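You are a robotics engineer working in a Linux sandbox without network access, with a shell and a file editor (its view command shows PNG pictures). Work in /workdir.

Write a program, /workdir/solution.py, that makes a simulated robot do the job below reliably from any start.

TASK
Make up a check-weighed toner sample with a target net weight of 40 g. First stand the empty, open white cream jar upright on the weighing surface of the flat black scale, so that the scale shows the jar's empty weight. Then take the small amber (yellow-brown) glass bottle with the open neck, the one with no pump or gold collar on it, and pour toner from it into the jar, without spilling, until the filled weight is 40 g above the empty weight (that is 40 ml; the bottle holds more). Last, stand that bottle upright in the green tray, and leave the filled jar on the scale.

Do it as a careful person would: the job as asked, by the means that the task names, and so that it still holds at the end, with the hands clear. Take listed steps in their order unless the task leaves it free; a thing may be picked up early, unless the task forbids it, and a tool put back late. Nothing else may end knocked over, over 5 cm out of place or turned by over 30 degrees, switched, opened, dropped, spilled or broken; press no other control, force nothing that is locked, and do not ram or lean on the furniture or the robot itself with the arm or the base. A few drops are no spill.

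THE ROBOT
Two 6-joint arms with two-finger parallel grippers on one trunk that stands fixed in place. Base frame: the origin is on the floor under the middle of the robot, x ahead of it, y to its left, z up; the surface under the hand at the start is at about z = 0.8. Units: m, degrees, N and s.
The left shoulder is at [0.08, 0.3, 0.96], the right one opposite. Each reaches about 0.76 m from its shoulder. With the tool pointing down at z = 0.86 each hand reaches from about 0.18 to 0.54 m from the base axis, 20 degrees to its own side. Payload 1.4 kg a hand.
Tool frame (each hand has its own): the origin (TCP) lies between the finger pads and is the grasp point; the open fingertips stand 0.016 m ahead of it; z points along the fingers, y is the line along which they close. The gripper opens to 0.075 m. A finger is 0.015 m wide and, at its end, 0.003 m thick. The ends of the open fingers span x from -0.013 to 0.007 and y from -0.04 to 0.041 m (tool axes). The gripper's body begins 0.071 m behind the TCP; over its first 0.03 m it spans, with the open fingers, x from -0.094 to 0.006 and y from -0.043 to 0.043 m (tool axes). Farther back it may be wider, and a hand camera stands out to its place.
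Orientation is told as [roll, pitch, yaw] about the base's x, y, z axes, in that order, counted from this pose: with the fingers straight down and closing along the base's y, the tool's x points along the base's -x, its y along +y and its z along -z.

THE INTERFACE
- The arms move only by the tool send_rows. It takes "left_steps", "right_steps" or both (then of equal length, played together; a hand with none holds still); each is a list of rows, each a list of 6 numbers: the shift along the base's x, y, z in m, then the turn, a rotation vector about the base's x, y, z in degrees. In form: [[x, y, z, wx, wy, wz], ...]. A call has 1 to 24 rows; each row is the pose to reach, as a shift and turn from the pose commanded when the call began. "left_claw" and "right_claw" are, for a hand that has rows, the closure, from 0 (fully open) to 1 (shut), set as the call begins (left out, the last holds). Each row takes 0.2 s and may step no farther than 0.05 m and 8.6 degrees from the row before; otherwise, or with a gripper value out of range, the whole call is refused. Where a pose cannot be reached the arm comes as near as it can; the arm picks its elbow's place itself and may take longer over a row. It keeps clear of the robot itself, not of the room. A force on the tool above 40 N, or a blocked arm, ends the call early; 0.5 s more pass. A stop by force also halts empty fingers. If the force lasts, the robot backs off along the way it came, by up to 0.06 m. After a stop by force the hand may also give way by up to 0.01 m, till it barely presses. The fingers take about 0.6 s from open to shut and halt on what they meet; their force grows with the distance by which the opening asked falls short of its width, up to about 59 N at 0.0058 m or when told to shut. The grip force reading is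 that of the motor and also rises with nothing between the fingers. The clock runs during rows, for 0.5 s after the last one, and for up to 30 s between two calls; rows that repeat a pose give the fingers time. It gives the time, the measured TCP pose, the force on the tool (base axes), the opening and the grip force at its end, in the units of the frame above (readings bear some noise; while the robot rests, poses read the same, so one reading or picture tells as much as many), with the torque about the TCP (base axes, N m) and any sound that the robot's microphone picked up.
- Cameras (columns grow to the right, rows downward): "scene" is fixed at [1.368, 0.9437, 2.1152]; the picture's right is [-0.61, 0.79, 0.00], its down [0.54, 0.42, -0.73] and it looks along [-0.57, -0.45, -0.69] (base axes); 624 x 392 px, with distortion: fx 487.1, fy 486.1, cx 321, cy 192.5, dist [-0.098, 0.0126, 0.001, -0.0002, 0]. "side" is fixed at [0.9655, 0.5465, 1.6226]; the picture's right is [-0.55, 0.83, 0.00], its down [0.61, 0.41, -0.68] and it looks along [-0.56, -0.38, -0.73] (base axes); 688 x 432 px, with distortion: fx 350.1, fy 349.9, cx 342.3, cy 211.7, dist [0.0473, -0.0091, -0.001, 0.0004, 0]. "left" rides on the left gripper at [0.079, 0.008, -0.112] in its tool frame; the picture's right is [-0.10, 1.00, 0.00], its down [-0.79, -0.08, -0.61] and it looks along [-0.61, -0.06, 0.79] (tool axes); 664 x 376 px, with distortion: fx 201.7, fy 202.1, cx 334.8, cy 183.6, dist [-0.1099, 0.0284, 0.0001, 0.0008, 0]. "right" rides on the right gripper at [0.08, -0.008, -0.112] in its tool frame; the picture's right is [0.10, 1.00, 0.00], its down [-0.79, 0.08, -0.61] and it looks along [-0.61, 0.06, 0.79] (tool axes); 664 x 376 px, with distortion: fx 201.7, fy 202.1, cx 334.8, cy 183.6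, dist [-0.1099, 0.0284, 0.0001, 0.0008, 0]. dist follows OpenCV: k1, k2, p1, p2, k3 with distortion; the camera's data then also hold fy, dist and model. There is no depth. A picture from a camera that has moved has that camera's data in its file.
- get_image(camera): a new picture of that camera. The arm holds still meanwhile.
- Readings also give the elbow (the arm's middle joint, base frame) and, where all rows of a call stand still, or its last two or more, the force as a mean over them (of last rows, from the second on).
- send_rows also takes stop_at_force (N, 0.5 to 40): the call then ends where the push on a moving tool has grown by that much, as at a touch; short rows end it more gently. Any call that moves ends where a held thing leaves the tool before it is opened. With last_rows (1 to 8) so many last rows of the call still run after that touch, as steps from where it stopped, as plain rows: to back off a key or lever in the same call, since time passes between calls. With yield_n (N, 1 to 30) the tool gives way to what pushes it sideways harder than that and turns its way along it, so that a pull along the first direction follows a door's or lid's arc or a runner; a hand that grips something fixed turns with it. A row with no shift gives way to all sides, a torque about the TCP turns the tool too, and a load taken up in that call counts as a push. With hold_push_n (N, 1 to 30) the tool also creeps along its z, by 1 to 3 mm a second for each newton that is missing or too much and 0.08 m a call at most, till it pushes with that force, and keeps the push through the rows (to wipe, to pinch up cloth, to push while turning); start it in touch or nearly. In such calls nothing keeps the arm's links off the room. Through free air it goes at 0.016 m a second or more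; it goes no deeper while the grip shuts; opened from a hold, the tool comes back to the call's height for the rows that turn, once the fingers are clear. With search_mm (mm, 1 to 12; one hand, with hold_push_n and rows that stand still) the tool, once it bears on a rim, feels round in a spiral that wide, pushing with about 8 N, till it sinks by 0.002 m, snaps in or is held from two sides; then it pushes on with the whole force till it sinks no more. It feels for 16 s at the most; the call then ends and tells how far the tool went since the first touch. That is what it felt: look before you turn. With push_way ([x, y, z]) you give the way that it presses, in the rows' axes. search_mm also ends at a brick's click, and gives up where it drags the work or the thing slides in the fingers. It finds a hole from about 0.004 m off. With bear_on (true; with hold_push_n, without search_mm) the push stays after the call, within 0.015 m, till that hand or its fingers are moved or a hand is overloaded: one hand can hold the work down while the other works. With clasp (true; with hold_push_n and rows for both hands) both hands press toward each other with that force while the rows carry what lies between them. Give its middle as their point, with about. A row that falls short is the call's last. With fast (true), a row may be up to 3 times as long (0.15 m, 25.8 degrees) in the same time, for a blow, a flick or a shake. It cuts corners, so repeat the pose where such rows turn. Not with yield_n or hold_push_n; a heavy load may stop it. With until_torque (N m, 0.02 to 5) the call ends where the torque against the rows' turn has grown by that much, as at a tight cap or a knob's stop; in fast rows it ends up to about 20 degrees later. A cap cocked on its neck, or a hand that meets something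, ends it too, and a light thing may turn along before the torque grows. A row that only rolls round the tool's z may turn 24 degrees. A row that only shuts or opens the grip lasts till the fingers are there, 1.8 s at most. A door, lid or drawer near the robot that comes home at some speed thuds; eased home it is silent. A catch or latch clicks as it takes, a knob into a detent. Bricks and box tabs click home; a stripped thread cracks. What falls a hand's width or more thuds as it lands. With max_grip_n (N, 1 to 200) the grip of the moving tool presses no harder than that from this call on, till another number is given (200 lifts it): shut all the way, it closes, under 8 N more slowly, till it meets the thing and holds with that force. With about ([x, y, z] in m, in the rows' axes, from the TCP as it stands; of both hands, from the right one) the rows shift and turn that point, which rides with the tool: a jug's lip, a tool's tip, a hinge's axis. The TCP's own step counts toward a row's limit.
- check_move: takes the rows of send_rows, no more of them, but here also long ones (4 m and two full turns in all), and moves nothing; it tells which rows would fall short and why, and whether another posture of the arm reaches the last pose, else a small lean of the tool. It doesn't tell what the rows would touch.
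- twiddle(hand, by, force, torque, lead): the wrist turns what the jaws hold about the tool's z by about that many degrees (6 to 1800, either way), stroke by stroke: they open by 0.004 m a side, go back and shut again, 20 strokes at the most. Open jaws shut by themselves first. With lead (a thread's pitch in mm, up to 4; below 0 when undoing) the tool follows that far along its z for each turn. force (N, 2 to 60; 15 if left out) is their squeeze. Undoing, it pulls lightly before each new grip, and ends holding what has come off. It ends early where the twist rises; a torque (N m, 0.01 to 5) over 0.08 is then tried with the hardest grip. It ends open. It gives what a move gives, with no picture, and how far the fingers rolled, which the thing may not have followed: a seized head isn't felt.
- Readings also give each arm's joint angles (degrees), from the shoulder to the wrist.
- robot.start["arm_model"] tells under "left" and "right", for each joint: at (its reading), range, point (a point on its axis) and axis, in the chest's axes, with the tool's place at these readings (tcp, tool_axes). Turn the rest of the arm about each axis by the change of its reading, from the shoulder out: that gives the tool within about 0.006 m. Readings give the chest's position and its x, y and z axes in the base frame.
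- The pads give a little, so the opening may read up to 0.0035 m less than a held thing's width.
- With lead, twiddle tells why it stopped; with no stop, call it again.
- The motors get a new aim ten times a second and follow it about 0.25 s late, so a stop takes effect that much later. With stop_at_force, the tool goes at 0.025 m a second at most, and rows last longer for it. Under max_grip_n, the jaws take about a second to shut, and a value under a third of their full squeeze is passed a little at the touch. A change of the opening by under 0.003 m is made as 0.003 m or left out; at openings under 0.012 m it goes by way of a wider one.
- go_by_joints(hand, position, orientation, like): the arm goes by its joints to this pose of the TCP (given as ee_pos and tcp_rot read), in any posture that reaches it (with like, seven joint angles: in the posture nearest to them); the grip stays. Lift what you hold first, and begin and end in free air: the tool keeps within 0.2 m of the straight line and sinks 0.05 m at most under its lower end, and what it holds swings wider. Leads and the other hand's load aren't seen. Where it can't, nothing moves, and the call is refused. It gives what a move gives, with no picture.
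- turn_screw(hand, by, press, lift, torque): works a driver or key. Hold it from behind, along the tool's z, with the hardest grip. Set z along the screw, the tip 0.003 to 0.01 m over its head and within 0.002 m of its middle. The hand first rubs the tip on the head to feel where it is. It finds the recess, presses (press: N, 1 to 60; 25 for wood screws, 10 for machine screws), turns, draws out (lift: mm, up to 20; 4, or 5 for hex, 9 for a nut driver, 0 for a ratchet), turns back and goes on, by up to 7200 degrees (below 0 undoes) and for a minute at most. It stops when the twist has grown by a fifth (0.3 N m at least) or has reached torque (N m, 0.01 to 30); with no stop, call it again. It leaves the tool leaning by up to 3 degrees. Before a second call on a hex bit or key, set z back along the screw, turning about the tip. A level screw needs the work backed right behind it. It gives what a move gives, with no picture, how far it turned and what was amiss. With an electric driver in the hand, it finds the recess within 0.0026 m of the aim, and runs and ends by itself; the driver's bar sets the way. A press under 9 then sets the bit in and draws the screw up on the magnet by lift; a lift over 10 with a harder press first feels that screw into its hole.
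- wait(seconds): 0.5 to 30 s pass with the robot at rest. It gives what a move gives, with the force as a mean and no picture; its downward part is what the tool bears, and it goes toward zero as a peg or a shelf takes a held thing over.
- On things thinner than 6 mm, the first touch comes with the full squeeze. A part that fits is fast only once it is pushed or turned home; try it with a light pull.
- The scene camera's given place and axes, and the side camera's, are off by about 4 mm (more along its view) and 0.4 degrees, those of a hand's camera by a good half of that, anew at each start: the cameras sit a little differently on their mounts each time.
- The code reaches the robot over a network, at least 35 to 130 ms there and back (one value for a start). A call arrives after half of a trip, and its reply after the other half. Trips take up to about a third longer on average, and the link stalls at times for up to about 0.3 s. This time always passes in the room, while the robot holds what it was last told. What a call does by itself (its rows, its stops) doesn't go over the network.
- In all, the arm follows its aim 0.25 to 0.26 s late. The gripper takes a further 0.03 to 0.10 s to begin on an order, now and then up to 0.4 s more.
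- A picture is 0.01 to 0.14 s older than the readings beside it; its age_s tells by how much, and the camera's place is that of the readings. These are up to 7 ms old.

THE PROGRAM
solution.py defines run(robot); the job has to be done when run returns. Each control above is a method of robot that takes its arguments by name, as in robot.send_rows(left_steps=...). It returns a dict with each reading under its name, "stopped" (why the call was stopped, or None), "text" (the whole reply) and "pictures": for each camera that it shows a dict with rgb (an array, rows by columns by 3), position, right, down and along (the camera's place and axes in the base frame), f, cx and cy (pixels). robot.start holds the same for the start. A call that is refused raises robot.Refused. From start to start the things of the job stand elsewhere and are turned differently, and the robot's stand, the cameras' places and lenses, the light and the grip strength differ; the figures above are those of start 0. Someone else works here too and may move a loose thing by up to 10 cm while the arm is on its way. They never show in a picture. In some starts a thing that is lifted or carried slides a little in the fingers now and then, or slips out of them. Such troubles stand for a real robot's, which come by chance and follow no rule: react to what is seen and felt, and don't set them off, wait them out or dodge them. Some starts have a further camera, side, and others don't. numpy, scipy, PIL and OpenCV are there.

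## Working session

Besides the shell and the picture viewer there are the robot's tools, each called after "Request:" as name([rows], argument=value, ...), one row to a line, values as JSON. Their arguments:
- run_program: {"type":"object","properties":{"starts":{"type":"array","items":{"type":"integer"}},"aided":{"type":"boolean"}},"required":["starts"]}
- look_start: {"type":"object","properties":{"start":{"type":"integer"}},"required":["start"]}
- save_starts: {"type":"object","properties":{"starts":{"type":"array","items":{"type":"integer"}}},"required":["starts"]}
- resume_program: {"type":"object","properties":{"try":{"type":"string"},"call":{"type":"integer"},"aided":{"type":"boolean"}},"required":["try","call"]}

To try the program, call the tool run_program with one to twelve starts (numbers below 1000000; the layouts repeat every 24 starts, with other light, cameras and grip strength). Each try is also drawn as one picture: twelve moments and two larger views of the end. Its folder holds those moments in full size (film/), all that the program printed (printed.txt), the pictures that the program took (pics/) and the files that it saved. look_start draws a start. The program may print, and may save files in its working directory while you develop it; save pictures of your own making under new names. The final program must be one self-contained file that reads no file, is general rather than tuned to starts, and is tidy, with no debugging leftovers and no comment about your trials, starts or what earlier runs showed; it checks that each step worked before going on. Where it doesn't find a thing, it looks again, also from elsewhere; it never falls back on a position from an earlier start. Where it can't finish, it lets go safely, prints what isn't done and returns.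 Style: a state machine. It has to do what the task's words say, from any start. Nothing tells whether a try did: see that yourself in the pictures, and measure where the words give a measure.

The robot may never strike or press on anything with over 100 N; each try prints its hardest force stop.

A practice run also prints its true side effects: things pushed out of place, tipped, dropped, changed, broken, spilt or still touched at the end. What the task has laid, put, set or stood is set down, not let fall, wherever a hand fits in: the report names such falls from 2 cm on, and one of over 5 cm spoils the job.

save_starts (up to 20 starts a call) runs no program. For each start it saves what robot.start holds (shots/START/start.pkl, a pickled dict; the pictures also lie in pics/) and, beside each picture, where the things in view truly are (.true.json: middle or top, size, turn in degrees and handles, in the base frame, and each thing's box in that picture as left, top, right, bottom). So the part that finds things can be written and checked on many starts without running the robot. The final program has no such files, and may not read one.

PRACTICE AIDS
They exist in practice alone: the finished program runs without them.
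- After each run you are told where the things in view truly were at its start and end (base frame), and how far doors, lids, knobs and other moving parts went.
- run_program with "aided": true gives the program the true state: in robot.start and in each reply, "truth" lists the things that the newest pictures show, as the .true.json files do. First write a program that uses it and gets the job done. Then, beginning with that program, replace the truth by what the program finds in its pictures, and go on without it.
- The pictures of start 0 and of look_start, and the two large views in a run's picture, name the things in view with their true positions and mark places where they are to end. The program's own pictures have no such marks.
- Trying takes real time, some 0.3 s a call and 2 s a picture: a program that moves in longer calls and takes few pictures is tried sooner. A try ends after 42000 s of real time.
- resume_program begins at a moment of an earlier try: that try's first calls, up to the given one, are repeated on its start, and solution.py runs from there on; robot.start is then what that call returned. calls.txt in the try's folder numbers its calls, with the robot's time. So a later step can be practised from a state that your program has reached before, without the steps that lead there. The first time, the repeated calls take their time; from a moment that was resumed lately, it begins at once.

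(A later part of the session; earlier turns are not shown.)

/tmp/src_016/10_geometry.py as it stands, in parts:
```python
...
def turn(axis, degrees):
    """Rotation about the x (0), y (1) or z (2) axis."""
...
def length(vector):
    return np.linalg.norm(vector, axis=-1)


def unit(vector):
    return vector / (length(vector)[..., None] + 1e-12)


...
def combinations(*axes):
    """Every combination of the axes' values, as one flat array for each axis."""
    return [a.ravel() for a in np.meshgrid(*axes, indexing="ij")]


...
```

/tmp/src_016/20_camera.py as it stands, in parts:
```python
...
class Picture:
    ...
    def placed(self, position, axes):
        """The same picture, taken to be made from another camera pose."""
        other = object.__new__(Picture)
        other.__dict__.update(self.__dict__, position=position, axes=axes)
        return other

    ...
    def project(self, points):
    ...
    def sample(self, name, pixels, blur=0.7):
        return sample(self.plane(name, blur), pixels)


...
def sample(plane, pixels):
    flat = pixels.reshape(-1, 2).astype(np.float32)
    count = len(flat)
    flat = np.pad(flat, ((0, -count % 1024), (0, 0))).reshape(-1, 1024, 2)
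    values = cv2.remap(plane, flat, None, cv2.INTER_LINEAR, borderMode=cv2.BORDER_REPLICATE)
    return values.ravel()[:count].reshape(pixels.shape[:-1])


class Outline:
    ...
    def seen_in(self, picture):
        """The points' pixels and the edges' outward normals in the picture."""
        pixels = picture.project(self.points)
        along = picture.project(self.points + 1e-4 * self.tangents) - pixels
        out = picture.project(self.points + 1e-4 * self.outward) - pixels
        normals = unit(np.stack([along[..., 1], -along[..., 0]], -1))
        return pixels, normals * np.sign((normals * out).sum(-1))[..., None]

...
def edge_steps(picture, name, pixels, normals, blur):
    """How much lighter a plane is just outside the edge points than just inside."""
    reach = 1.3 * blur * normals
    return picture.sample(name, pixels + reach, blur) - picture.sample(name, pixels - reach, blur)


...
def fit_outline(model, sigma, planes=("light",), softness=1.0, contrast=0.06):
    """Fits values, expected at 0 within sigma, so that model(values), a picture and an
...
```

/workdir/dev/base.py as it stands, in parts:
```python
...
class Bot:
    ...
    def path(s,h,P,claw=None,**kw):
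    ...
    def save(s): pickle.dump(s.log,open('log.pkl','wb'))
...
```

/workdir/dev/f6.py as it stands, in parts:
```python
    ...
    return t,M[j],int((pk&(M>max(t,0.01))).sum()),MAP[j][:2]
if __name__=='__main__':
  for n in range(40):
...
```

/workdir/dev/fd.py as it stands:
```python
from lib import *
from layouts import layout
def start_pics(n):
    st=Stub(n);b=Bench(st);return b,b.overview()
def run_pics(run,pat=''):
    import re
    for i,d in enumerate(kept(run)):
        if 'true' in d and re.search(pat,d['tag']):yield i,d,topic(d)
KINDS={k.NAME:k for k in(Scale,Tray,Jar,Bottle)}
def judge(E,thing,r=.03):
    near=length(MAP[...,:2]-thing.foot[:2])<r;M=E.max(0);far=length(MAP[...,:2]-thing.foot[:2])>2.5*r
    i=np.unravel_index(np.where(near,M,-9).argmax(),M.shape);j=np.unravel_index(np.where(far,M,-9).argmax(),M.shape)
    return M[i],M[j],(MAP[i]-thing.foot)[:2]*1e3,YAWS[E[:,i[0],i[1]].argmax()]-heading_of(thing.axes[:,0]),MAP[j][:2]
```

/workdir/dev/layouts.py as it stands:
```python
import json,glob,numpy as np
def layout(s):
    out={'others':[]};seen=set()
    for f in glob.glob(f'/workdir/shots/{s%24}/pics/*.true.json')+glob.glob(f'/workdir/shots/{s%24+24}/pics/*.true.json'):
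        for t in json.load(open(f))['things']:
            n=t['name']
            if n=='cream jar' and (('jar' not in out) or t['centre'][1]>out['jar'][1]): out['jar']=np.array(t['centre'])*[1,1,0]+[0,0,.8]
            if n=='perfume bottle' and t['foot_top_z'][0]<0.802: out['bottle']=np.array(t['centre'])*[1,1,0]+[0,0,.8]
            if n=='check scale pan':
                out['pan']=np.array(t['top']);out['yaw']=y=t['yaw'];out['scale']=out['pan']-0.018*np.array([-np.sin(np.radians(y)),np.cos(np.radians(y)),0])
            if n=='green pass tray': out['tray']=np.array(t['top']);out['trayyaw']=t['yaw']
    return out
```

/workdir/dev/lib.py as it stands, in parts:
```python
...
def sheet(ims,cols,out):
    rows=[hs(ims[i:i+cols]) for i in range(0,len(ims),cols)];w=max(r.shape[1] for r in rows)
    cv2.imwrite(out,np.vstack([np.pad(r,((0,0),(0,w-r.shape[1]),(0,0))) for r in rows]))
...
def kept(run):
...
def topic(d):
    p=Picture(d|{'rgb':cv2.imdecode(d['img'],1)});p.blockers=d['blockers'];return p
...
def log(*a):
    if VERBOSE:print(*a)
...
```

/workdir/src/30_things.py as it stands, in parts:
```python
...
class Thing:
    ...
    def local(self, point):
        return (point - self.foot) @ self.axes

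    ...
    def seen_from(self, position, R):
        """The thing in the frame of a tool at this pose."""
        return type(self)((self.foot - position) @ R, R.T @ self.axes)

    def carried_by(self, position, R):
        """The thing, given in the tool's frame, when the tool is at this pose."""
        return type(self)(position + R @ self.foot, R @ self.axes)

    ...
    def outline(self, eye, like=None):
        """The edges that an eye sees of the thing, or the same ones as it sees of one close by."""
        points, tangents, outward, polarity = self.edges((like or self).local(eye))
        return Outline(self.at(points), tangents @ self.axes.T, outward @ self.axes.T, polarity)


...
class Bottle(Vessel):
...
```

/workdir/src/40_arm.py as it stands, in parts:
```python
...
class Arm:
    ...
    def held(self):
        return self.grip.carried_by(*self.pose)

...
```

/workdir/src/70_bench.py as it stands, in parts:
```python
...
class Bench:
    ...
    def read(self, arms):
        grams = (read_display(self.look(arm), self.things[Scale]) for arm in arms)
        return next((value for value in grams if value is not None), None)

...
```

```bash
cd /workdir && cp -r src /tmp/src_017
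cd dev && cat > h4.py <<'E'
from fd import *
import glob,re
S=[]
for run in sorted(os.path.basename(r) for r in glob.glob('../runs/0[12]*_*')):
    if run<'015' or not os.path.exists(f'../runs/{run}/log.txt'):continue
    K=kept(run);txt=open(f'../runs/{run}/log.txt').read()
    if 'scale err' not in txt:continue
    off=np.array(re.findall(r'scale err \[(.*?)\]',txt)[0].split(),float)/1e3
    first={}
    for i,d in enumerate(K):
        if 'approach' in d['tag']:first={}
        for hand,name,foot,axes,pose in d.get('held',[]):
            if hand!=d['hand']:continue
            kind=KINDS[name];th=kind(foot,axes);c=th.at(kind.HEIGHT/2*UP)
            first.setdefault(name,th.seen_from(*pose))
            if not d['tag'].endswith('track_held'):continue
            ts=[t for t in d['truth'] if t['name']=={'jar':'cream jar','bottle':'perfume bottle'}[name] and 'centre' in t and length(np.array(t['centre'])-c)<.06]
            if not ts:continue
            t=ts[0];g=first[name]
            true=(np.array(t['centre'])-off-pose[0])@pose[1]
            S.append(dict(run=run,i=i,name=name,d={k:d[k] for k in('img','f','fy','cx','cy','dist','position','right','down','along','blockers','tag')},pose=pose,first=g.pose,shift=g.local(true)-kind.HEIGHT/2*UP,dtilt=t['tilt']-float(g.carried_by(*pose).tilt),tilt=t['tilt']))
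pickle.dump(S,open('/tmp/held.pkl','wb'));print(len(S))
E
python h4.py; cat > h5.py <<'E'
from fd import *
S=[s for s in pickle.load(open('/tmp/held.pkl','rb')) if s['name']=='bottle' and s['run'][-2:] not in('70','59')]
U,V=np.meshgrid(np.arange(-.032,.032,.00025),np.arange(.1,-.014,-.00025))
ims=[]
for sel in (lambda s:s['run']<'017' and s['tilt']<20,lambda s:s['run']<'017' and s['tilt']>20,lambda s:s['run']>'017' and s['tilt']<20,lambda s:s['run']>'017' and s['tilt']>20):
    acc=0;n=0
    for s in filter(sel,S):
        p=topic(s['d']);p.blockers=p.blockers[len(Bottle.SPHERES):];g=Bottle(*s['first'])
        f=lambda v:g.carried_by(g.axes@[0,v[0],v[1]],turn(1,v[2])).carried_by(*s['pose'])
        e=f(np.zeros(3));fit=fit_outline(lambda v:(p,f(v).outline(p.position,e)),[.0015,.002,.01],Bottle.PLANES,1.3)
        b=f(fit.values);side=unit(np.cross(b.axes[:,2],p.position-b.foot))
        px=p.project(b.foot+U[...,None]*side+V[...,None]*b.axes[:,2])
        L,A=p.sample('light',px),p.sample('amber',px)
        gl,ga=[np.tanh(np.hypot(*np.gradient(x))/.012) for x in(L,A)]
        acc=acc+np.array([gl,ga,np.clip(A,0,1)]);n+=1
    o=b.outline(p.position).points;ray=o-p.position;nrm=np.cross(side,b.axes[:,2]);o=p.position+ray*(((b.foot-p.position)@nrm)/(ray@nrm))[:,None]-b.foot
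    for a in acc/n:
        im=cv2.cvtColor((a*255).astype(np.uint8),cv2.COLOR_GRAY2BGR)
        for q in o:cv2.circle(im,(int((q@side+.032)/.00025),int((.1-q@b.axes[:,2])/.00025)),1,(0,0,255),-1)
        ims.append(im)
sheet(ims,6,'../view/a.png')
E
python h5.py
```

```text
274
```

View /workdir/view/a.png

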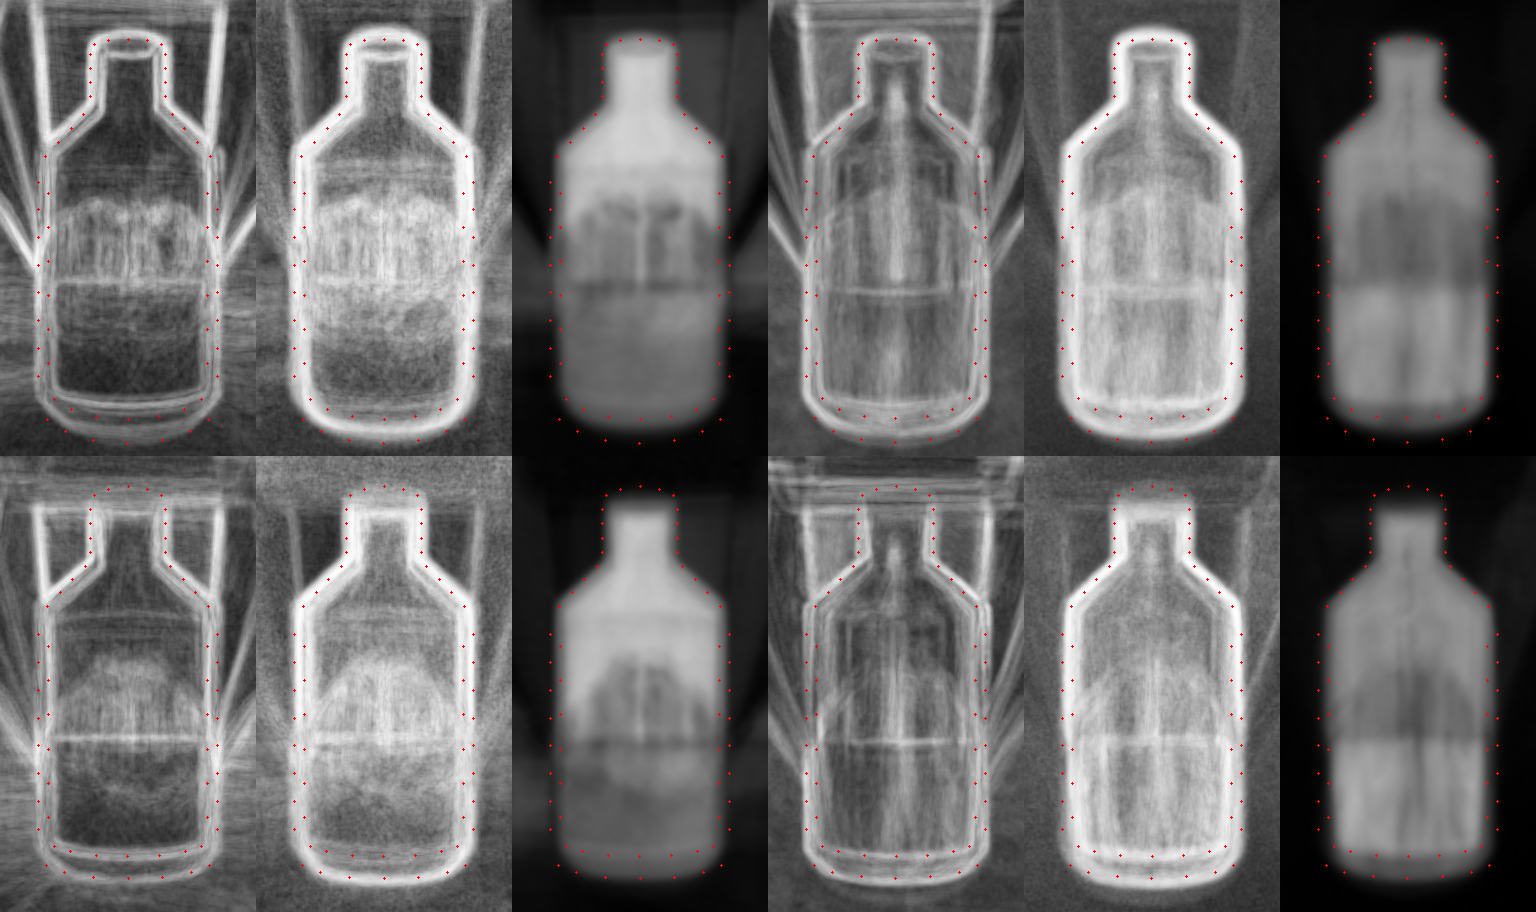

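```bash
cd /workdir/dev && nproc && cat > h6.py <<'E'
from fd import *
from multiprocessing import Pool
S=[s for s in pickle.load(open('/tmp/held.pkl','rb')) if s['name']=='bottle']
def shape(inset,floor):
    class B(Bottle):
        r=.022-inset;n=.0093-inset*.9
        SIDES=[(r,.006,r,.058,10),(r,.059-inset*.4,n,.073-inset*.4,5),(n,.074,n,.086,3)]
        ARCS=[(floor[0],floor[1],1,0,11)]+([(n,.088,-1,0,3)] if inset<.002 else [])
    return B
LAY=[('amber',shape(.001,(.0205,.001)),1.2,True,.1),('light',shape(0,(.0208,.0003)),.7,False,.06),('light',shape(.0023,(.0197,.0045)),.7,False,.06),('amber',shape(.0023,(.0197,.0045)),.9,True,.1)]
G=[np.arange(-14,22.1,2)/1e3,np.array([-1.2,-.6,0,.6,1.2])/1e3,np.arange(-30,10.1,1)/1e3,np.arange(-18,18.1,3)]
def one(s):
    cv2.setNumThreads(0)
    p=topic(s['d']);p.blockers=p.blockers[len(Bottle.SPHERES):];g=Bottle(*s['first']).carried_by(*s['pose'])
    x,y,z,a=combinations(*G);piv=g.local(s['pose'][0])*[0,0,1];R=turn(1,a).astype(np.float32);T=(np.stack([-x,y,z],1)+piv).astype(np.float32)
    q=p.placed(g.local(p.position).astype(np.float32),(g.axes.T@p.axes).astype(np.float32));q.blockers=np.c_[g.local(p.blockers[:,:3]),p.blockers[:,3]]
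    out=[]
    for name,B,blur,signed,c in LAY:
        o=B(np.zeros(3)).outline(q.position);px,n=o.seen_in(q)
        P=(o.points-piv).astype(np.float32)@R.swapaxes(1,2)+T[:,None]
        st=edge_steps(q,name,q.project(P),n,blur)
        ev=np.tanh((np.maximum(-st,-.3*c) if signed else np.abs(st))/c/1.5)
        out.append(ev.sum(1).astype(np.float32))
    return np.array(out).reshape(-1,*map(len,G))
if __name__=='__main__':
    with Pool(os.cpu_count()) as P:r=P.map(one,S)
    np.save('/tmp/h6.npy',np.array(r))
E
time OMP_NUM_THREADS=1 OPENBLAS_NUM_THREADS=1 python h6.py; cat > h7.py <<'E'
from h6 import *
r=np.load('/tmp/h6.npy');ok=np.array([s['run'][-2:] not in('70','59') for s in S]);up=np.array([s['tilt']<20 for s in S]);new=np.array([s['run']>'017' for s in S])
for w in([1,0,0,0],[0,1,1,0],[1,1,1,0],[2,1,1,0],[1,1,1,1],[1,1,0,1]):
    sc=np.einsum('l,nl...->n...',w,r);idx=np.array([np.unravel_index(x.argmax(),x.shape) for x in sc]);v=np.stack([g[i] for g,i in zip(G,idx.T)],1)*[1e3,1e3,1e3,1]
    print(w)
    for m in(up&~new,up&new,~up&~new,~up&new):
        m=m&ok;print('   ',m.sum(),v[m].mean(0).round(1),v[m].std(0).round(1),np.abs(v[m]).max(0))
    print('   ',[(s['run'][-2:],s['i'],x.tolist()) for s,x in zip(np.array(S)[~ok],v[~ok].round())])
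E
python h7.py
```

```text
2
[1, 0, 0, 0]
    23 [-0.5 -0.1 -0.6 -3.9] [3.4 0.6 2.1 4.4] [12.   1.2  5.  12. ]
    32 [-3.5 -0.1 -0.6 -4.3] [3.8 0.7 2.9 7. ] [14.   1.2 10.  18. ]
    100 [-2.  -0.4  1.1 -2.6] [3.5 0.6 2.3 4.2] [10.   1.2  5.  12. ]
    68 [-4.  -0.2  1.3 -3.4] [3.2 0.7 2.2 4.9] [10.   1.2  5.  15. ]
    [('59', 55, [2.0, 0.0, -21.0, 9.0]), ('70', 65, [-2.0, 0.0, 6.0, -6.0]), ('70', 66, [6.0, -1.0, 7.0, 0.0]), ('70', 77, [10.0, -1.0, 10.0, -3.0])]
[0, 1, 1, 0]
    23 [ 0.8 -0.3  1.  -0.5] [2.3 0.5 2.3 6.7] [ 4.   1.2  7.  18. ]
    32 [ 0.1 -0.1  0.9  0.5] [3.1 0.7 2.5 6.9] [ 8.   1.2  6.  18. ]
    100 [ 2.1 -0.2  0.2 -5.5] [2.9 0.7 2.1 4.7] [12.   1.2  6.  18. ]
    68 [ 0.2  0.   0.4 -2.4] [2.7 0.6 1.8 4.4] [ 6.   1.2  4.  18. ]
    [('59', 55, [16.0, 0.0, -24.0, 12.0]), ('70', 65, [0.0, -1.0, 10.0, 3.0]), ('70', 66, [0.0, -1.0, 1.0, 3.0]), ('70', 77, [12.0, 0.0, 8.0, -3.0])]
[1, 1, 1, 0]
    23 [ 1.4 -0.3  0.1 -4. ] [1.4 0.5 1.4 3.3] [4.  1.2 4.  9. ]
    32 [ 0.  -0.1 -0.2 -2.2] [2.9 0.8 1.7 4.3] [ 8.   1.2  4.  12. ]
    100 [-0.4 -0.3  0.8 -2.5] [3.4 0.7 2.2 5. ] [10.   1.2  6.  12. ]
    68 [-1.9 -0.1  1.4 -0.6] [3.1 0.6 1.8 5.5] [10.   1.2  5.  12. ]
    [('59', 55, [10.0, 1.0, -24.0, 0.0]), ('70', 65, [0.0, -1.0, 6.0, 0.0]), ('70', 66, [4.0, -1.0, 7.0, 0.0]), ('70', 77, [14.0, -1.0, 8.0, 0.0])]
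[2, 1, 1, 0]
    23 [ 1.6 -0.3  0.  -3.7] [1.3 0.5 1.6 4. ] [ 4.   1.2  5.  15. ]
    32 [-0.8 -0.1 -0.4 -3.5] [2.9 0.8 1.7 4.3] [ 8.   1.2  4.  12. ]
    100 [-1.4 -0.4  1.  -2.4] [3.5 0.6 2.1 4.9] [10.   1.2  5.  12. ]
    68 [-3.1 -0.3  1.6 -2. ] [3.2 0.6 1.8 5. ] [12.   1.2  6.  15. ]
    [('59', 55, [10.0, 1.0, -24.0, 0.0]), ('70', 65, [0.0, -1.0, 6.0, 0.0]), ('70', 66, [4.0, -1.0, 7.0, 0.0]), ('70', 77, [10.0, -1.0, 8.0, -6.0])]
[1, 1, 1, 1]
    23 [ 2.1 -0.4  0.4 -3.1] [2.2 0.5 2.2 6. ] [ 6.   1.2  6.  18. ]
    32 [ 0.6 -0.2  0.8 -0.3] [3.5 0.8 2.9 6.5] [12.   1.2 10.  18. ]
    100 [ 2.  -0.3  0.6 -3.2] [2.5 0.7 1.8 2.7] [ 8.   1.2  5.  12. ]
    68 [ 0.4 -0.1  0.7 -4.1] [2.1 0.8 1.9 3.7] [ 8.   1.2  5.  12. ]
    [('59', 55, [10.0, 1.0, -24.0, 0.0]), ('70', 65, [4.0, -1.0, 9.0, -3.0]), ('70', 66, [10.0, -1.0, 7.0, 6.0]), ('70', 77, [14.0, -1.0, 8.0, 0.0])]
[1, 1, 0, 1]
    23 [ 0.8 -0.4  1.  -2.6] [4.7 0.6 2.5 6.6] [14.   1.2  8.  15. ]
    32 [-2.2 -0.1  3.   3.9] [6.6 0.9 3.9 8.6] [14.   1.2 10.  18. ]
    100 [ 0.8 -0.3  0.9 -2.8] [3.1 0.7 2.1 3.9] [ 8.   1.2  6.  12. ]
    68 [-0.8 -0.   1.3 -4.2] [3.  0.7 2.3 4.7] [10.   1.2  6.  15. ]
    [('59', 55, [6.0, 1.0, -19.0, 18.0]), ('70', 65, [6.0, -1.0, 8.0, -6.0]), ('70', 66, [6.0, -1.0, 8.0, -6.0]), ('70', 77, [12.0, -1.0, 9.0, 0.0])]
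real	1m12.223s
user	2m4.341s
sys	0m15.537s
```

```bash
cd /workdir/dev && cat > h8.py <<'E'
from h6 import *
r=np.load('/tmp/h6.npy');ok=np.array([s['run'][-2:] not in('70','59') for s in S]);up=np.array([s['tilt']<20 for s in S]);new=np.array([s['run']>'017' for s in S])
X,Y,Z,A=np.meshgrid(*G,indexing='ij');X=X*1e3;Z=Z*1e3
for w in([1,1,1,0],[1,1,1,.5],[1,1,1,1],[.5,1,1,.5]):
  sc=np.einsum('l,nl...->n...',w,r)
  for px,pz,pa in((.3,.15,.2),(.6,.2,.4)):
    def est(x0,z0):
        t=(sc-np.hypot(px*(X-x0),pz*(Z-z0))-pa*np.abs(A)).reshape(len(S),-1).argmax(1)
        return np.stack([X.ravel()[t],Z.ravel()[t],A.ravel()[t]],1)
    v=est(0,0);print(w,px,pz,pa,'mean',v[ok].mean(0).round(1),'sd',v[ok].std(0).round(1),'max',np.abs(v[ok]).max(0),v[~ok].round().tolist())
    print('      off-prior miss>5mm:',[(x0,z0,round((length(est(x0,z0)[ok,:2])>5).mean(),2)) for x0,z0 in((0,0),(0,10),(0,25),(10,0),(-10,0),(0,-10))])
E
python h8.py
```

```text
[1, 1, 1, 0] 0.3 0.15 0.2 mean [-0.2  0.7 -1.1] sd [2.7 1.9 3.4] max [8. 6. 9.] [[10.0, -24.0, 0.0], [0.0, 6.0, 0.0], [4.0, 7.0, 0.0], [4.0, 6.0, 0.0]]
      off-prior miss>5mm: [(0, 0, np.float64(0.1)), (0, 10, np.float64(0.13)), (0, 25, np.float64(0.16)), (10, 0, np.float64(0.1)), (-10, 0, np.float64(0.31)), (0, -10, np.float64(0.13))]
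[1, 1, 1, 0] 0.6 0.2 0.4 mean [ 0.   0.5 -0.8] sd [2.1 1.8 2.2] max [8. 6. 6.] [[10.0, -24.0, 0.0], [0.0, 6.0, 0.0], [4.0, 7.0, 0.0], [4.0, 6.0, 0.0]]
      off-prior miss>5mm: [(0, 0, np.float64(0.05)), (0, 10, np.float64(0.07)), (0, 25, np.float64(0.13)), (10, 0, np.float64(0.05)), (-10, 0, np.float64(0.43)), (0, -10, np.float64(0.09))]
[1, 1, 1, 0.5] 0.3 0.15 0.2 mean [ 0.8  0.4 -1.5] sd [2.2 1.8 2.5] max [8. 6. 9.] [[10.0, -24.0, 0.0], [4.0, 9.0, -3.0], [4.0, 7.0, 0.0], [14.0, 8.0, 0.0]]
      off-prior miss>5mm: [(0, 0, np.float64(0.05)), (0, 10, np.float64(0.08)), (0, 25, np.float64(0.09)), (10, 0, np.float64(0.05)), (-10, 0, np.float64(0.18)), (0, -10, np.float64(0.06))]
[1, 1, 1, 0.5] 0.6 0.2 0.4 mean [ 0.8  0.3 -1.1] sd [2.  1.8 1.9] max [8. 6. 6.] [[10.0, -24.0, 0.0], [0.0, 6.0, 0.0], [4.0, 7.0, 0.0], [4.0, 6.0, 0.0]]
      off-prior miss>5mm: [(0, 0, np.float64(0.04)), (0, 10, np.float64(0.05)), (0, 25, np.float64(0.08)), (10, 0, np.float64(0.06)), (-10, 0, np.float64(0.3)), (0, -10, np.float64(0.04))]
[1, 1, 1, 1] 0.3 0.15 0.2 mean [ 1.3  0.4 -2.1] sd [2.1 1.7 2.4] max [8. 5. 9.] [[10.0, -24.0, 0.0], [4.0, 9.0, -3.0], [10.0, 7.0, 6.0], [14.0, 8.0, 0.0]]
      off-prior miss>5mm: [(0, 0, np.float64(0.04)), (0, 10, np.float64(0.06)), (0, 25, np.float64(0.08)), (10, 0, np.float64(0.09)), (-10, 0, np.float64(0.12)), (0, -10, np.float64(0.04))]
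[1, 1, 1, 1] 0.6 0.2 0.4 mean [ 1.2  0.3 -1.4] sd [1.8 1.7 1.9] max [6. 5. 6.] [[10.0, -24.0, 0.0], [4.0, 9.0, -3.0], [4.0, 7.0, 0.0], [14.0, 8.0, 0.0]]
      off-prior miss>5mm: [(0, 0, np.float64(0.03)), (0, 10, np.float64(0.04)), (0, 25, np.float64(0.06)), (10, 0, np.float64(0.1)), (-10, 0, np.float64(0.19)), (0, -10, np.float64(0.03))]
[0.5, 1, 1, 0.5] 0.3 0.15 0.2 mean [ 1.3  0.3 -1.8] sd [1.9 1.7 2.3] max [8. 5. 9.] [[10.0, -24.0, 0.0], [4.0, 9.0, -3.0], [4.0, 7.0, 0.0], [14.0, 8.0, 0.0]]
      off-prior miss>5mm: [(0, 0, np.float64(0.03)), (0, 10, np.float64(0.04)), (0, 25, np.float64(0.06)), (10, 0, np.float64(0.08)), (-10, 0, np.float64(0.11)), (0, -10, np.float64(0.03))]
[0.5, 1, 1, 0.5] 0.6 0.2 0.4 mean [ 1.1  0.2 -0.9] sd [1.6 1.6 1.7] max [6. 5. 6.] [[10.0, -24.0, 0.0], [4.0, 9.0, -3.0], [4.0, 7.0, 0.0], [8.0, 7.0, 0.0]]
      off-prior miss>5mm: [(0, 0, np.float64(0.01)), (0, 10, np.float64(0.02)), (0, 25, np.float64(0.04)), (10, 0, np.float64(0.11)), (-10, 0, np.float64(0.25)), (0, -10, np.float64(0.01))]
```

```bash
cd /workdir && dev/lg 017_start67 'STATE pick_bottle' 120 | grep -v 'tint\|refit\|track err' ; cat dev/fkall dev/pp.py dev/fin.py; cd dev; python fin.py 017_start{51,60,61,63,65,66,67,68}
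```

```text
STATE pick_bottle 211.1
  plan take the bottle left 0.11 (25, 11, 28) [ 19. -13. 150. -11.  73. -13.]
  off centre [ 0.      0.0001 -0.0002]
    held err 54 [-2.  1.  0.] 3 2.4
STATE pour 237.4
  plan pour [ 68.      0.    -40.      0.014] left 2.56 (11, 4, 83) [27. 53. 47. 48. 86. 74.]
  plan beside left 1.26 (16, 27, 79) [ 44.  56.  55.  25. 129.  32.]
  carry [0.42  0.097 0.849] [ 0.478 -0.002  0.853] [ 0.562 -0.065  0.853] 0.855 0
    held err 55 [-2. -1.  4.] 2 1.4
  carry [ 0.563 -0.065  0.856] [ 0.554 -0.077  0.881] [ 0.559 -0.045  0.909] 0.909 61
    held err 58 [-5.  1.  3.] 57 59.7
    held err 59 [-5.  1.  3.] 57 59.7
  confirm scale [-1.  1.  0.] 0.6 0.6
    held err 60 [-5.  1.  3.] 57 59.7
    held err 61 [-4.  1.  3.] 57 59.5
  lacks H 0.24 0.71 0.77
    held err 62 [-4.  1.  3.] 57 59.5
    held err 63 [-4.  1.  3.] 57 59.5
    held err 64 [-4.  1.  3.] 57 59.5
    held err 65 [-4.  1.  3.] 57 59.5
    held err 66 [-4.  1.  3.] 57 59.5
    held err 67 [-3.  3.  3.] 56 57.6
    held err 68 [-3.  3.  3.] 56 57.6
  POUR 58.0 57.6 0.0 261.8
    held err 69 [-3.  3.  3.] 56 57.6
    held err 70 [-5.  1.  4.] 64 66.3
    held err 71 [-5.  1.  4.] 64 66.3
  POUR 67.0 66.3 0.0 266.7
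    held err 72 [-5.  1.  4.] 64 66.3
    held err 73 [-4.  2.  4.] 73 75.4
    held err 74 [-4.  2.  4.] 73 75.4
  POUR 76.0 75.4 0.0 271.4
    held err 75 [-4.  2.  4.] 73 75.4
    held err 76 [-3.  2.  4.] 82 84.5
    held err 77 [-3.  2.  4.] 82 84.5
    held err 78 [-3.  2.  4.] 82 84.5
    held err 79 [-3.  2.  4.] 82 84.5
  POUR 85.0 84.5 17.0 279.1
    held err 80 [-3.  2.  4.] 82 84.5
    held err 81 [-3.  3.  3.] 86 88.3
    held err 82 [-3.  3.  3.] 86 88.3
    held err 83 [-3.  3.  3.] 86 88.3
  POUR 89.0 88.3 24.0 285.0
    held err 84 [-3.  3.  3.] 86 88.3
    held err 85 [-3.  3.  4.] 90 92.4
    held err 86 [-3.  3.  4.] 90 92.4
    held err 87 [-3.  3.  4.] 90 92.4
  POUR 93.0 92.4 28.7 290.8
    held err 88 [-3.  3.  4.] 90 92.4
    held err 89 [-3.  3.  4.] 94 96.3
    held err 90 [-3.  3.  4.] 94 96.3
    held err 91 [-3.  3.  4.] 94 96.3
  POUR 97.0 96.3 35.7 296.6
    held err 92 [-3.  3.  4.] 94 96.3
    held err 93 [-3.  4.  3.] 96 98.4
    held err 94 [-3.  4.  3.] 96 98.4
    held err 95 [-3.  4.  3.] 96 98.4
  POUR 98.6 98.4 38.0 302.2
    held err 96 [-3.  4.  3.] 96 98.4
    held err 97 [-3.  4.  3.] 97 98.9
    held err 98 [-3.  4.  3.] 97 98.9
    held err 99 [-3.  4.  3.] 97 98.9
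  POUR 99.4 98.9 39.0 307.6
    held err 100 [-3.  4.  3.] 97 98.9
    held err 101 [-3.  4.  4.] 97 99.3
    held err 102 [-3.  4.  4.] 97 99.3
    held err 103 [-3.  4.  4.] 97 99.3
  POUR 100.0 99.3 40.0 313.2
    held err 104 [-4.  3.  4.] 57 58.5
    held err 105 [-4.  3.  4.] 57 58.5
    held err 106 [-4.  4.  4.] 57 58.5
  plan beside left 1.33 (13, 27, 72) [ 44.  60.  50.  22. 131.  30.]
  carry [ 0.557 -0.048  0.909] [ 0.564 -0.081  0.877] [ 0.584 -0.068  0.853] 0.909 58
    held err 107 [-4.  2. -1.] 1 1.4
STATE place_bottle 328.8
  plan put left 0.58 (9, 8, 19) [  6.  64.  45.  14. 102.   7.]
  carry [ 0.584 -0.068  0.853] [0.627 0.091 0.928] [0.748 0.261 0.859] 0.939 0
    held err 110 [-8. -1.  1.] 2 1.0
    held err 111 [-8. -1.  1.] 2 1.0
  confirm tray [-12.  -8.   0.] 1.01 1.01
#!/bin/bash
cd /workdir/dev; ./build.sh; seq 0 23 | xargs -P2 -I{} sh -c 'python fake.py {} > /tmp/fk{}.out 2>&1'; for i in $(seq 0 23); do echo $(grep -v -E 'weighs|Done' /tmp/fk$i.out | tail -3) $(sed -n '/STATE pick_bottle/,/STATE check/p' /tmp/fk$i/log.txt | grep -E 'plan (take|put|pour|view)|lacks|carry' | sed -E 's/ *plan //; s/\[[-0-9. ]*\]$//; s/take the //; s/(l)eft|(r)ight/\1\2/; s/carry.*\] /c/; s/(lacks 0....)[0-9]*/\1/; s/lacks H//'); done
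# pp.py RUN:i,j,.. crops round the jar's mouth
from fd import *
ims=[]
for a in sys.argv[1:]:
    run,ids=a.split(':');K=kept(run)
    for i in eval('['+ids+']'):
        d=K[i];p=topic(d);c=d['believed']['jar'][0]+.06*UP;s=int(.15/p.pixel_size(c))
        im=overlay(p,[],400/s,(p.project(c),s,s),.75)[:399,:399][::-1,::-1].copy();cv2.putText(im,f'{run} {i} {d["hand"]}',(2,12),0,.45,(0,255,255));ims.append(im)
sheet(ims,4,'../view/a.png')
from fd import *
ims=[]
for run in sys.argv[1:]:
    K=[d for d in kept(run) if 'weigh' in d['tag'] and d['hand'] in HANDS]
    if not K:continue
    d=K[-1];p=topic(d);s=Scale(*d['believed']['scale'])
    im=rect(p,s.at(.018*UP),s.axes[:,0],-s.axes[:,1],(-.11,.11),(-.11,.12),.00055,.7);cv2.putText(im,run,(2,12),0,.45,(0,255,255));ims.append(im)
sheet(ims,4,'../view/a.png')
```

View /workdir/view/a.png

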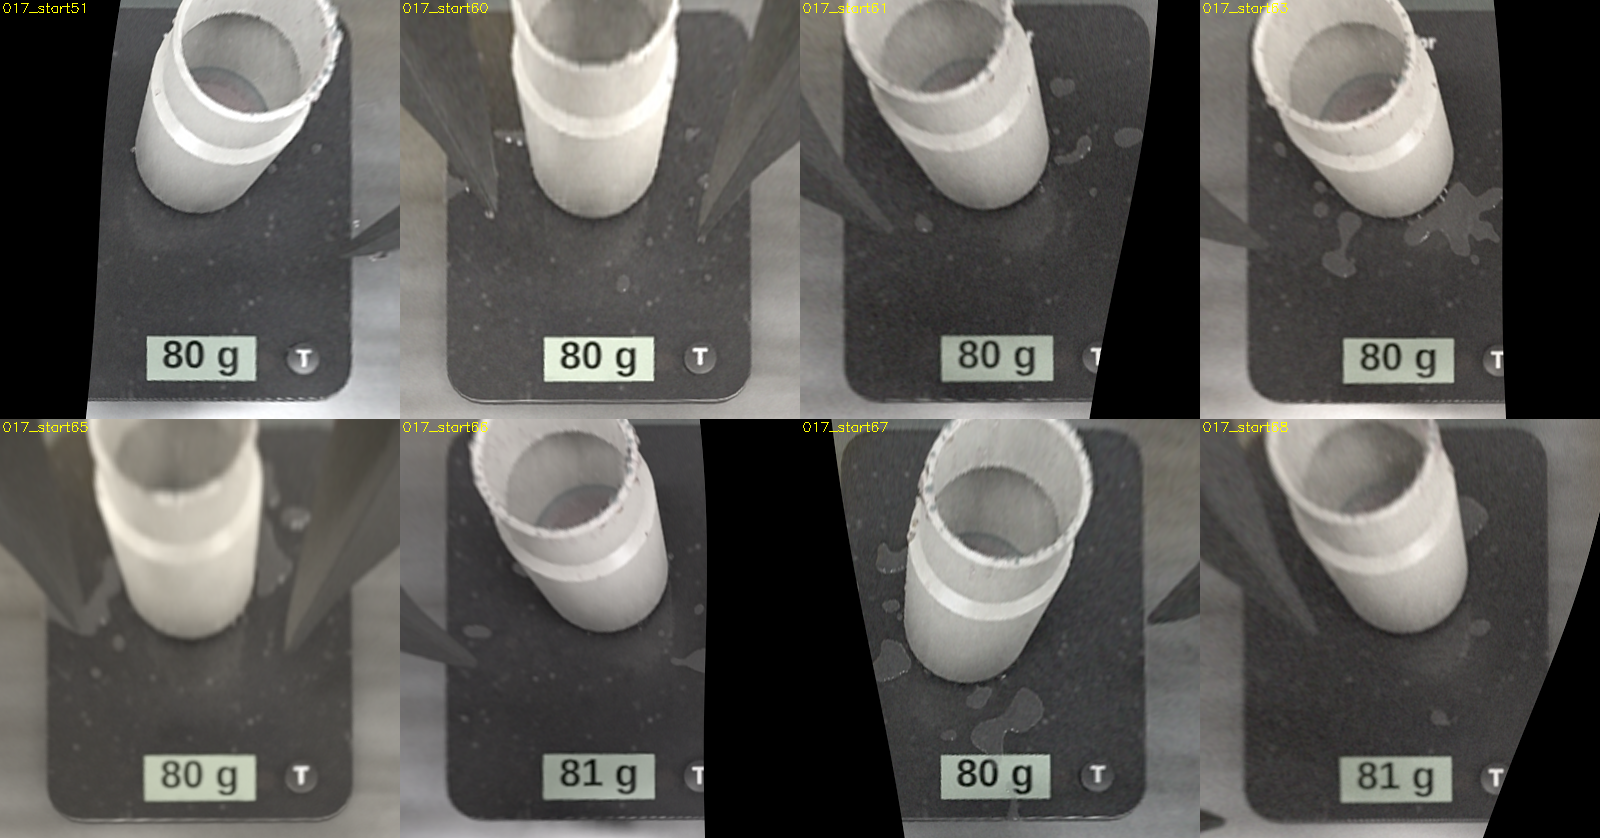

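```bash
cd /workdir/dev; for r in ../runs/01[5-7]_*; do echo -n "$(basename $r | cut -c2-3,10-) $(grep -o 'plan pour.*\] [lr]' $r/log.txt | tail -1| cut -c10- | tr -s ' ') "; grep -B3 POUR $r/log.txt | awk '/held err/{i=$3;t=$(NF-1)} /POUR/{if($4>0)printf "#%s %s:%d ",i,t,$4}'; echo; done; python pp.py 017_start67:74,76,77,81,85,89,104,107
```

```text
1524  [84. 0. 0. 0.] l #84 74:2 #90 83:20 #96 90:34 #100 92:35 #104 94:38 #108 95:39 #112 95:40 
1525  [ 64. 0. -20. 0.007] l #86 81:16 #92 90:33 #96 89:33 #101 92:35 #105 93:37 #109 94:39 #113 95:40 
1532  [308. 0. 0. 0.] r #68 77:9 #76 86:28 #80 91:32 #84 94:34 #88 96:39 #92 96:41 
1540  [ 76. 0. -30. 0.007] l #71 78:9 #76 87:27 #81 92:32 #85 94:37 #89 96:39 #93 96:40 
1650  [236. 0. 10. 0.] l #70 76:7 #93 61:25 #97 67:25 #101 72:25 #105 78:25 #109 83:25 #113 87:26 #117 91:30 #123 94:38 #127 95:40 
1651  [ 64. 0. -10. 0.] l 
1652  [ 76. 0. -10. 0.] l #69 73:1 #76 81:18 #84 86:25 #88 89:29 #92 93:35 #96 95:39 #100 96:40 
1653  [276. 0. 10. 0.] r #76 77:9 #82 86:27 #88 90:34 #92 92:37 #96 93:37 #100 94:38 #104 95:40 
1654  [ 76. 0. -40. 0.014] l #69 77:9 #74 86:25 #78 90:29 #82 95:36 #86 96:38 #90 97:40 
1655  [296. 0. 0. 0.] r #85 75:6 #92 84:21 #99 88:29 #103 92:33 #107 95:37 #111 96:39 #115 96:40 
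1657  [68. 0. 0. 0.] l #82 78:10 #87 88:29 #92 91:34 #96 94:38 #100 95:39 #104 95:40 
1658  [304. 0. 0. 0.] r #69 74:3 #75 83:20 #84 87:27 #88 91:30 #92 94:37 #96 95:39 #100 96:40 
1751  [260. -0.5 10. 0. ] l #76 72:1 #81 81:16 #91 85:25 #95 89:29 #99 93:35 #103 95:39 #107 95:40 
1759  [244. -0.5 10. 0. ] l 
1760  [276. 0. 0. 0.] r #71 78:11 #76 87:28 #80 91:32 #84 94:37 #88 95:39 #92 95:40 
1761  [296. 0. 10. 0.] r #70 78:9 #77 86:25 #83 91:32 #87 93:36 #91 95:38 #95 95:40 
1763  [248. 0. 20. 0.] l #71 73:1 #76 82:17 #80 91:33 #85 94:38 #89 95:38 #93 95:39 
1765  [304. 0. 0. 0.007] r #79 77:8 #84 86:24 #89 90:31 #93 93:35 #97 95:36 #101 96:39 #105 97:40 
1766  [256. -0.5 10. 0. ] l #71 77:8 #79 86:28 #85 89:30 #89 93:35 #93 95:39 #97 96:40 
1767  [ 68. 0. -40. 0.014] l #79 82:17 #83 86:24 #87 90:28 #91 94:35 #95 96:38 #99 97:39 #103 97:40 
1768  [296. 0. 10. 0.] r #72 76:7 #80 85:23 #85 89:29 #89 93:33 #93 95:39 #97 96:41 
1770  [300. 0. 20. 0.] r 
```

View /workdir/view/a.png

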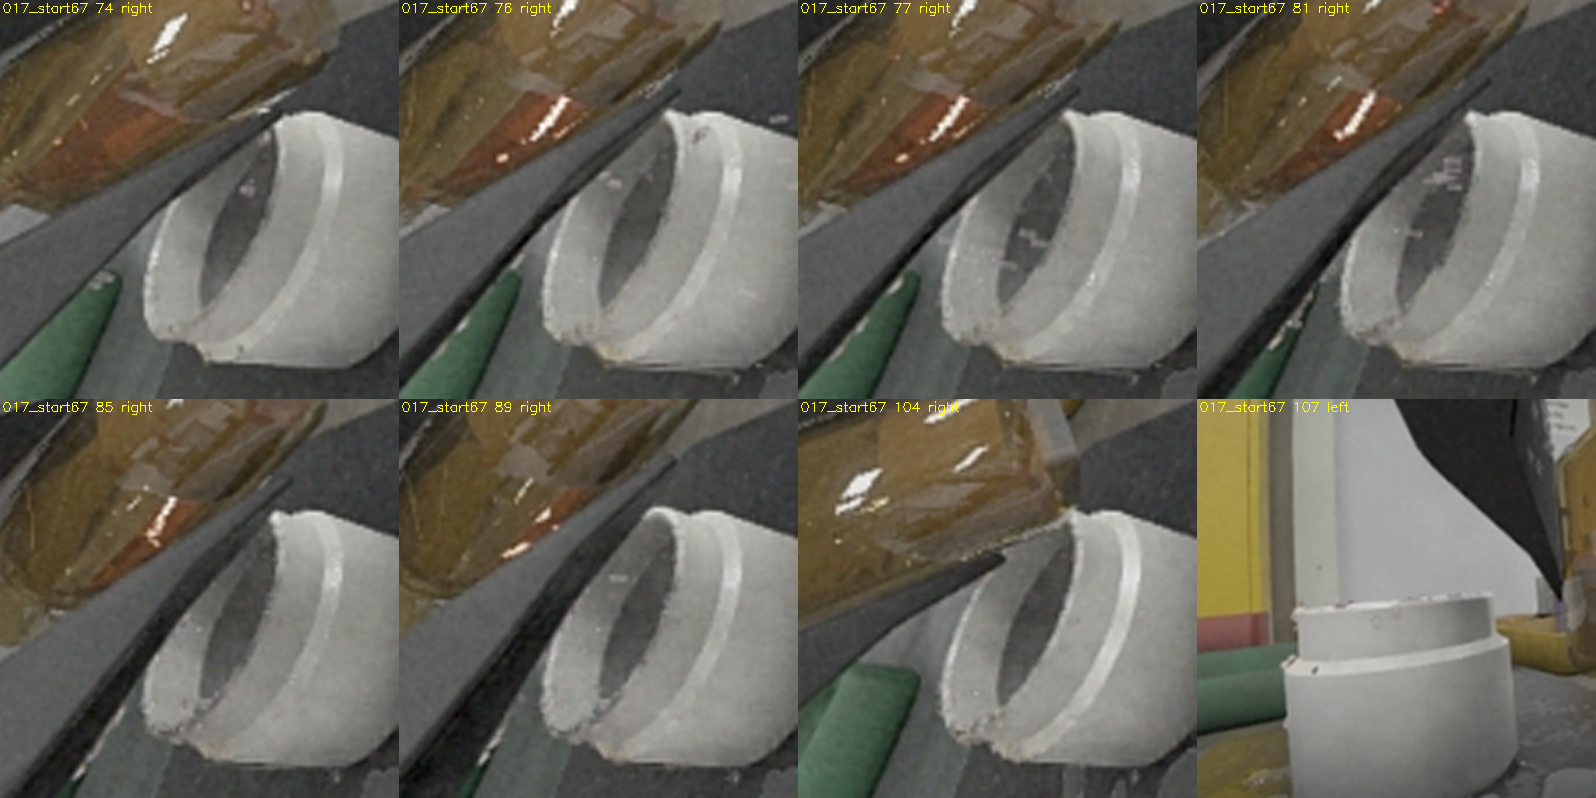

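```bash
cd /workdir/dev
python pp.py 017_start51:79 017_start60:73 017_start61:73 017_start63:73 017_start65:81 017_start66:74 017_start68:75 016_start58:72
```

```text
(no output)
```

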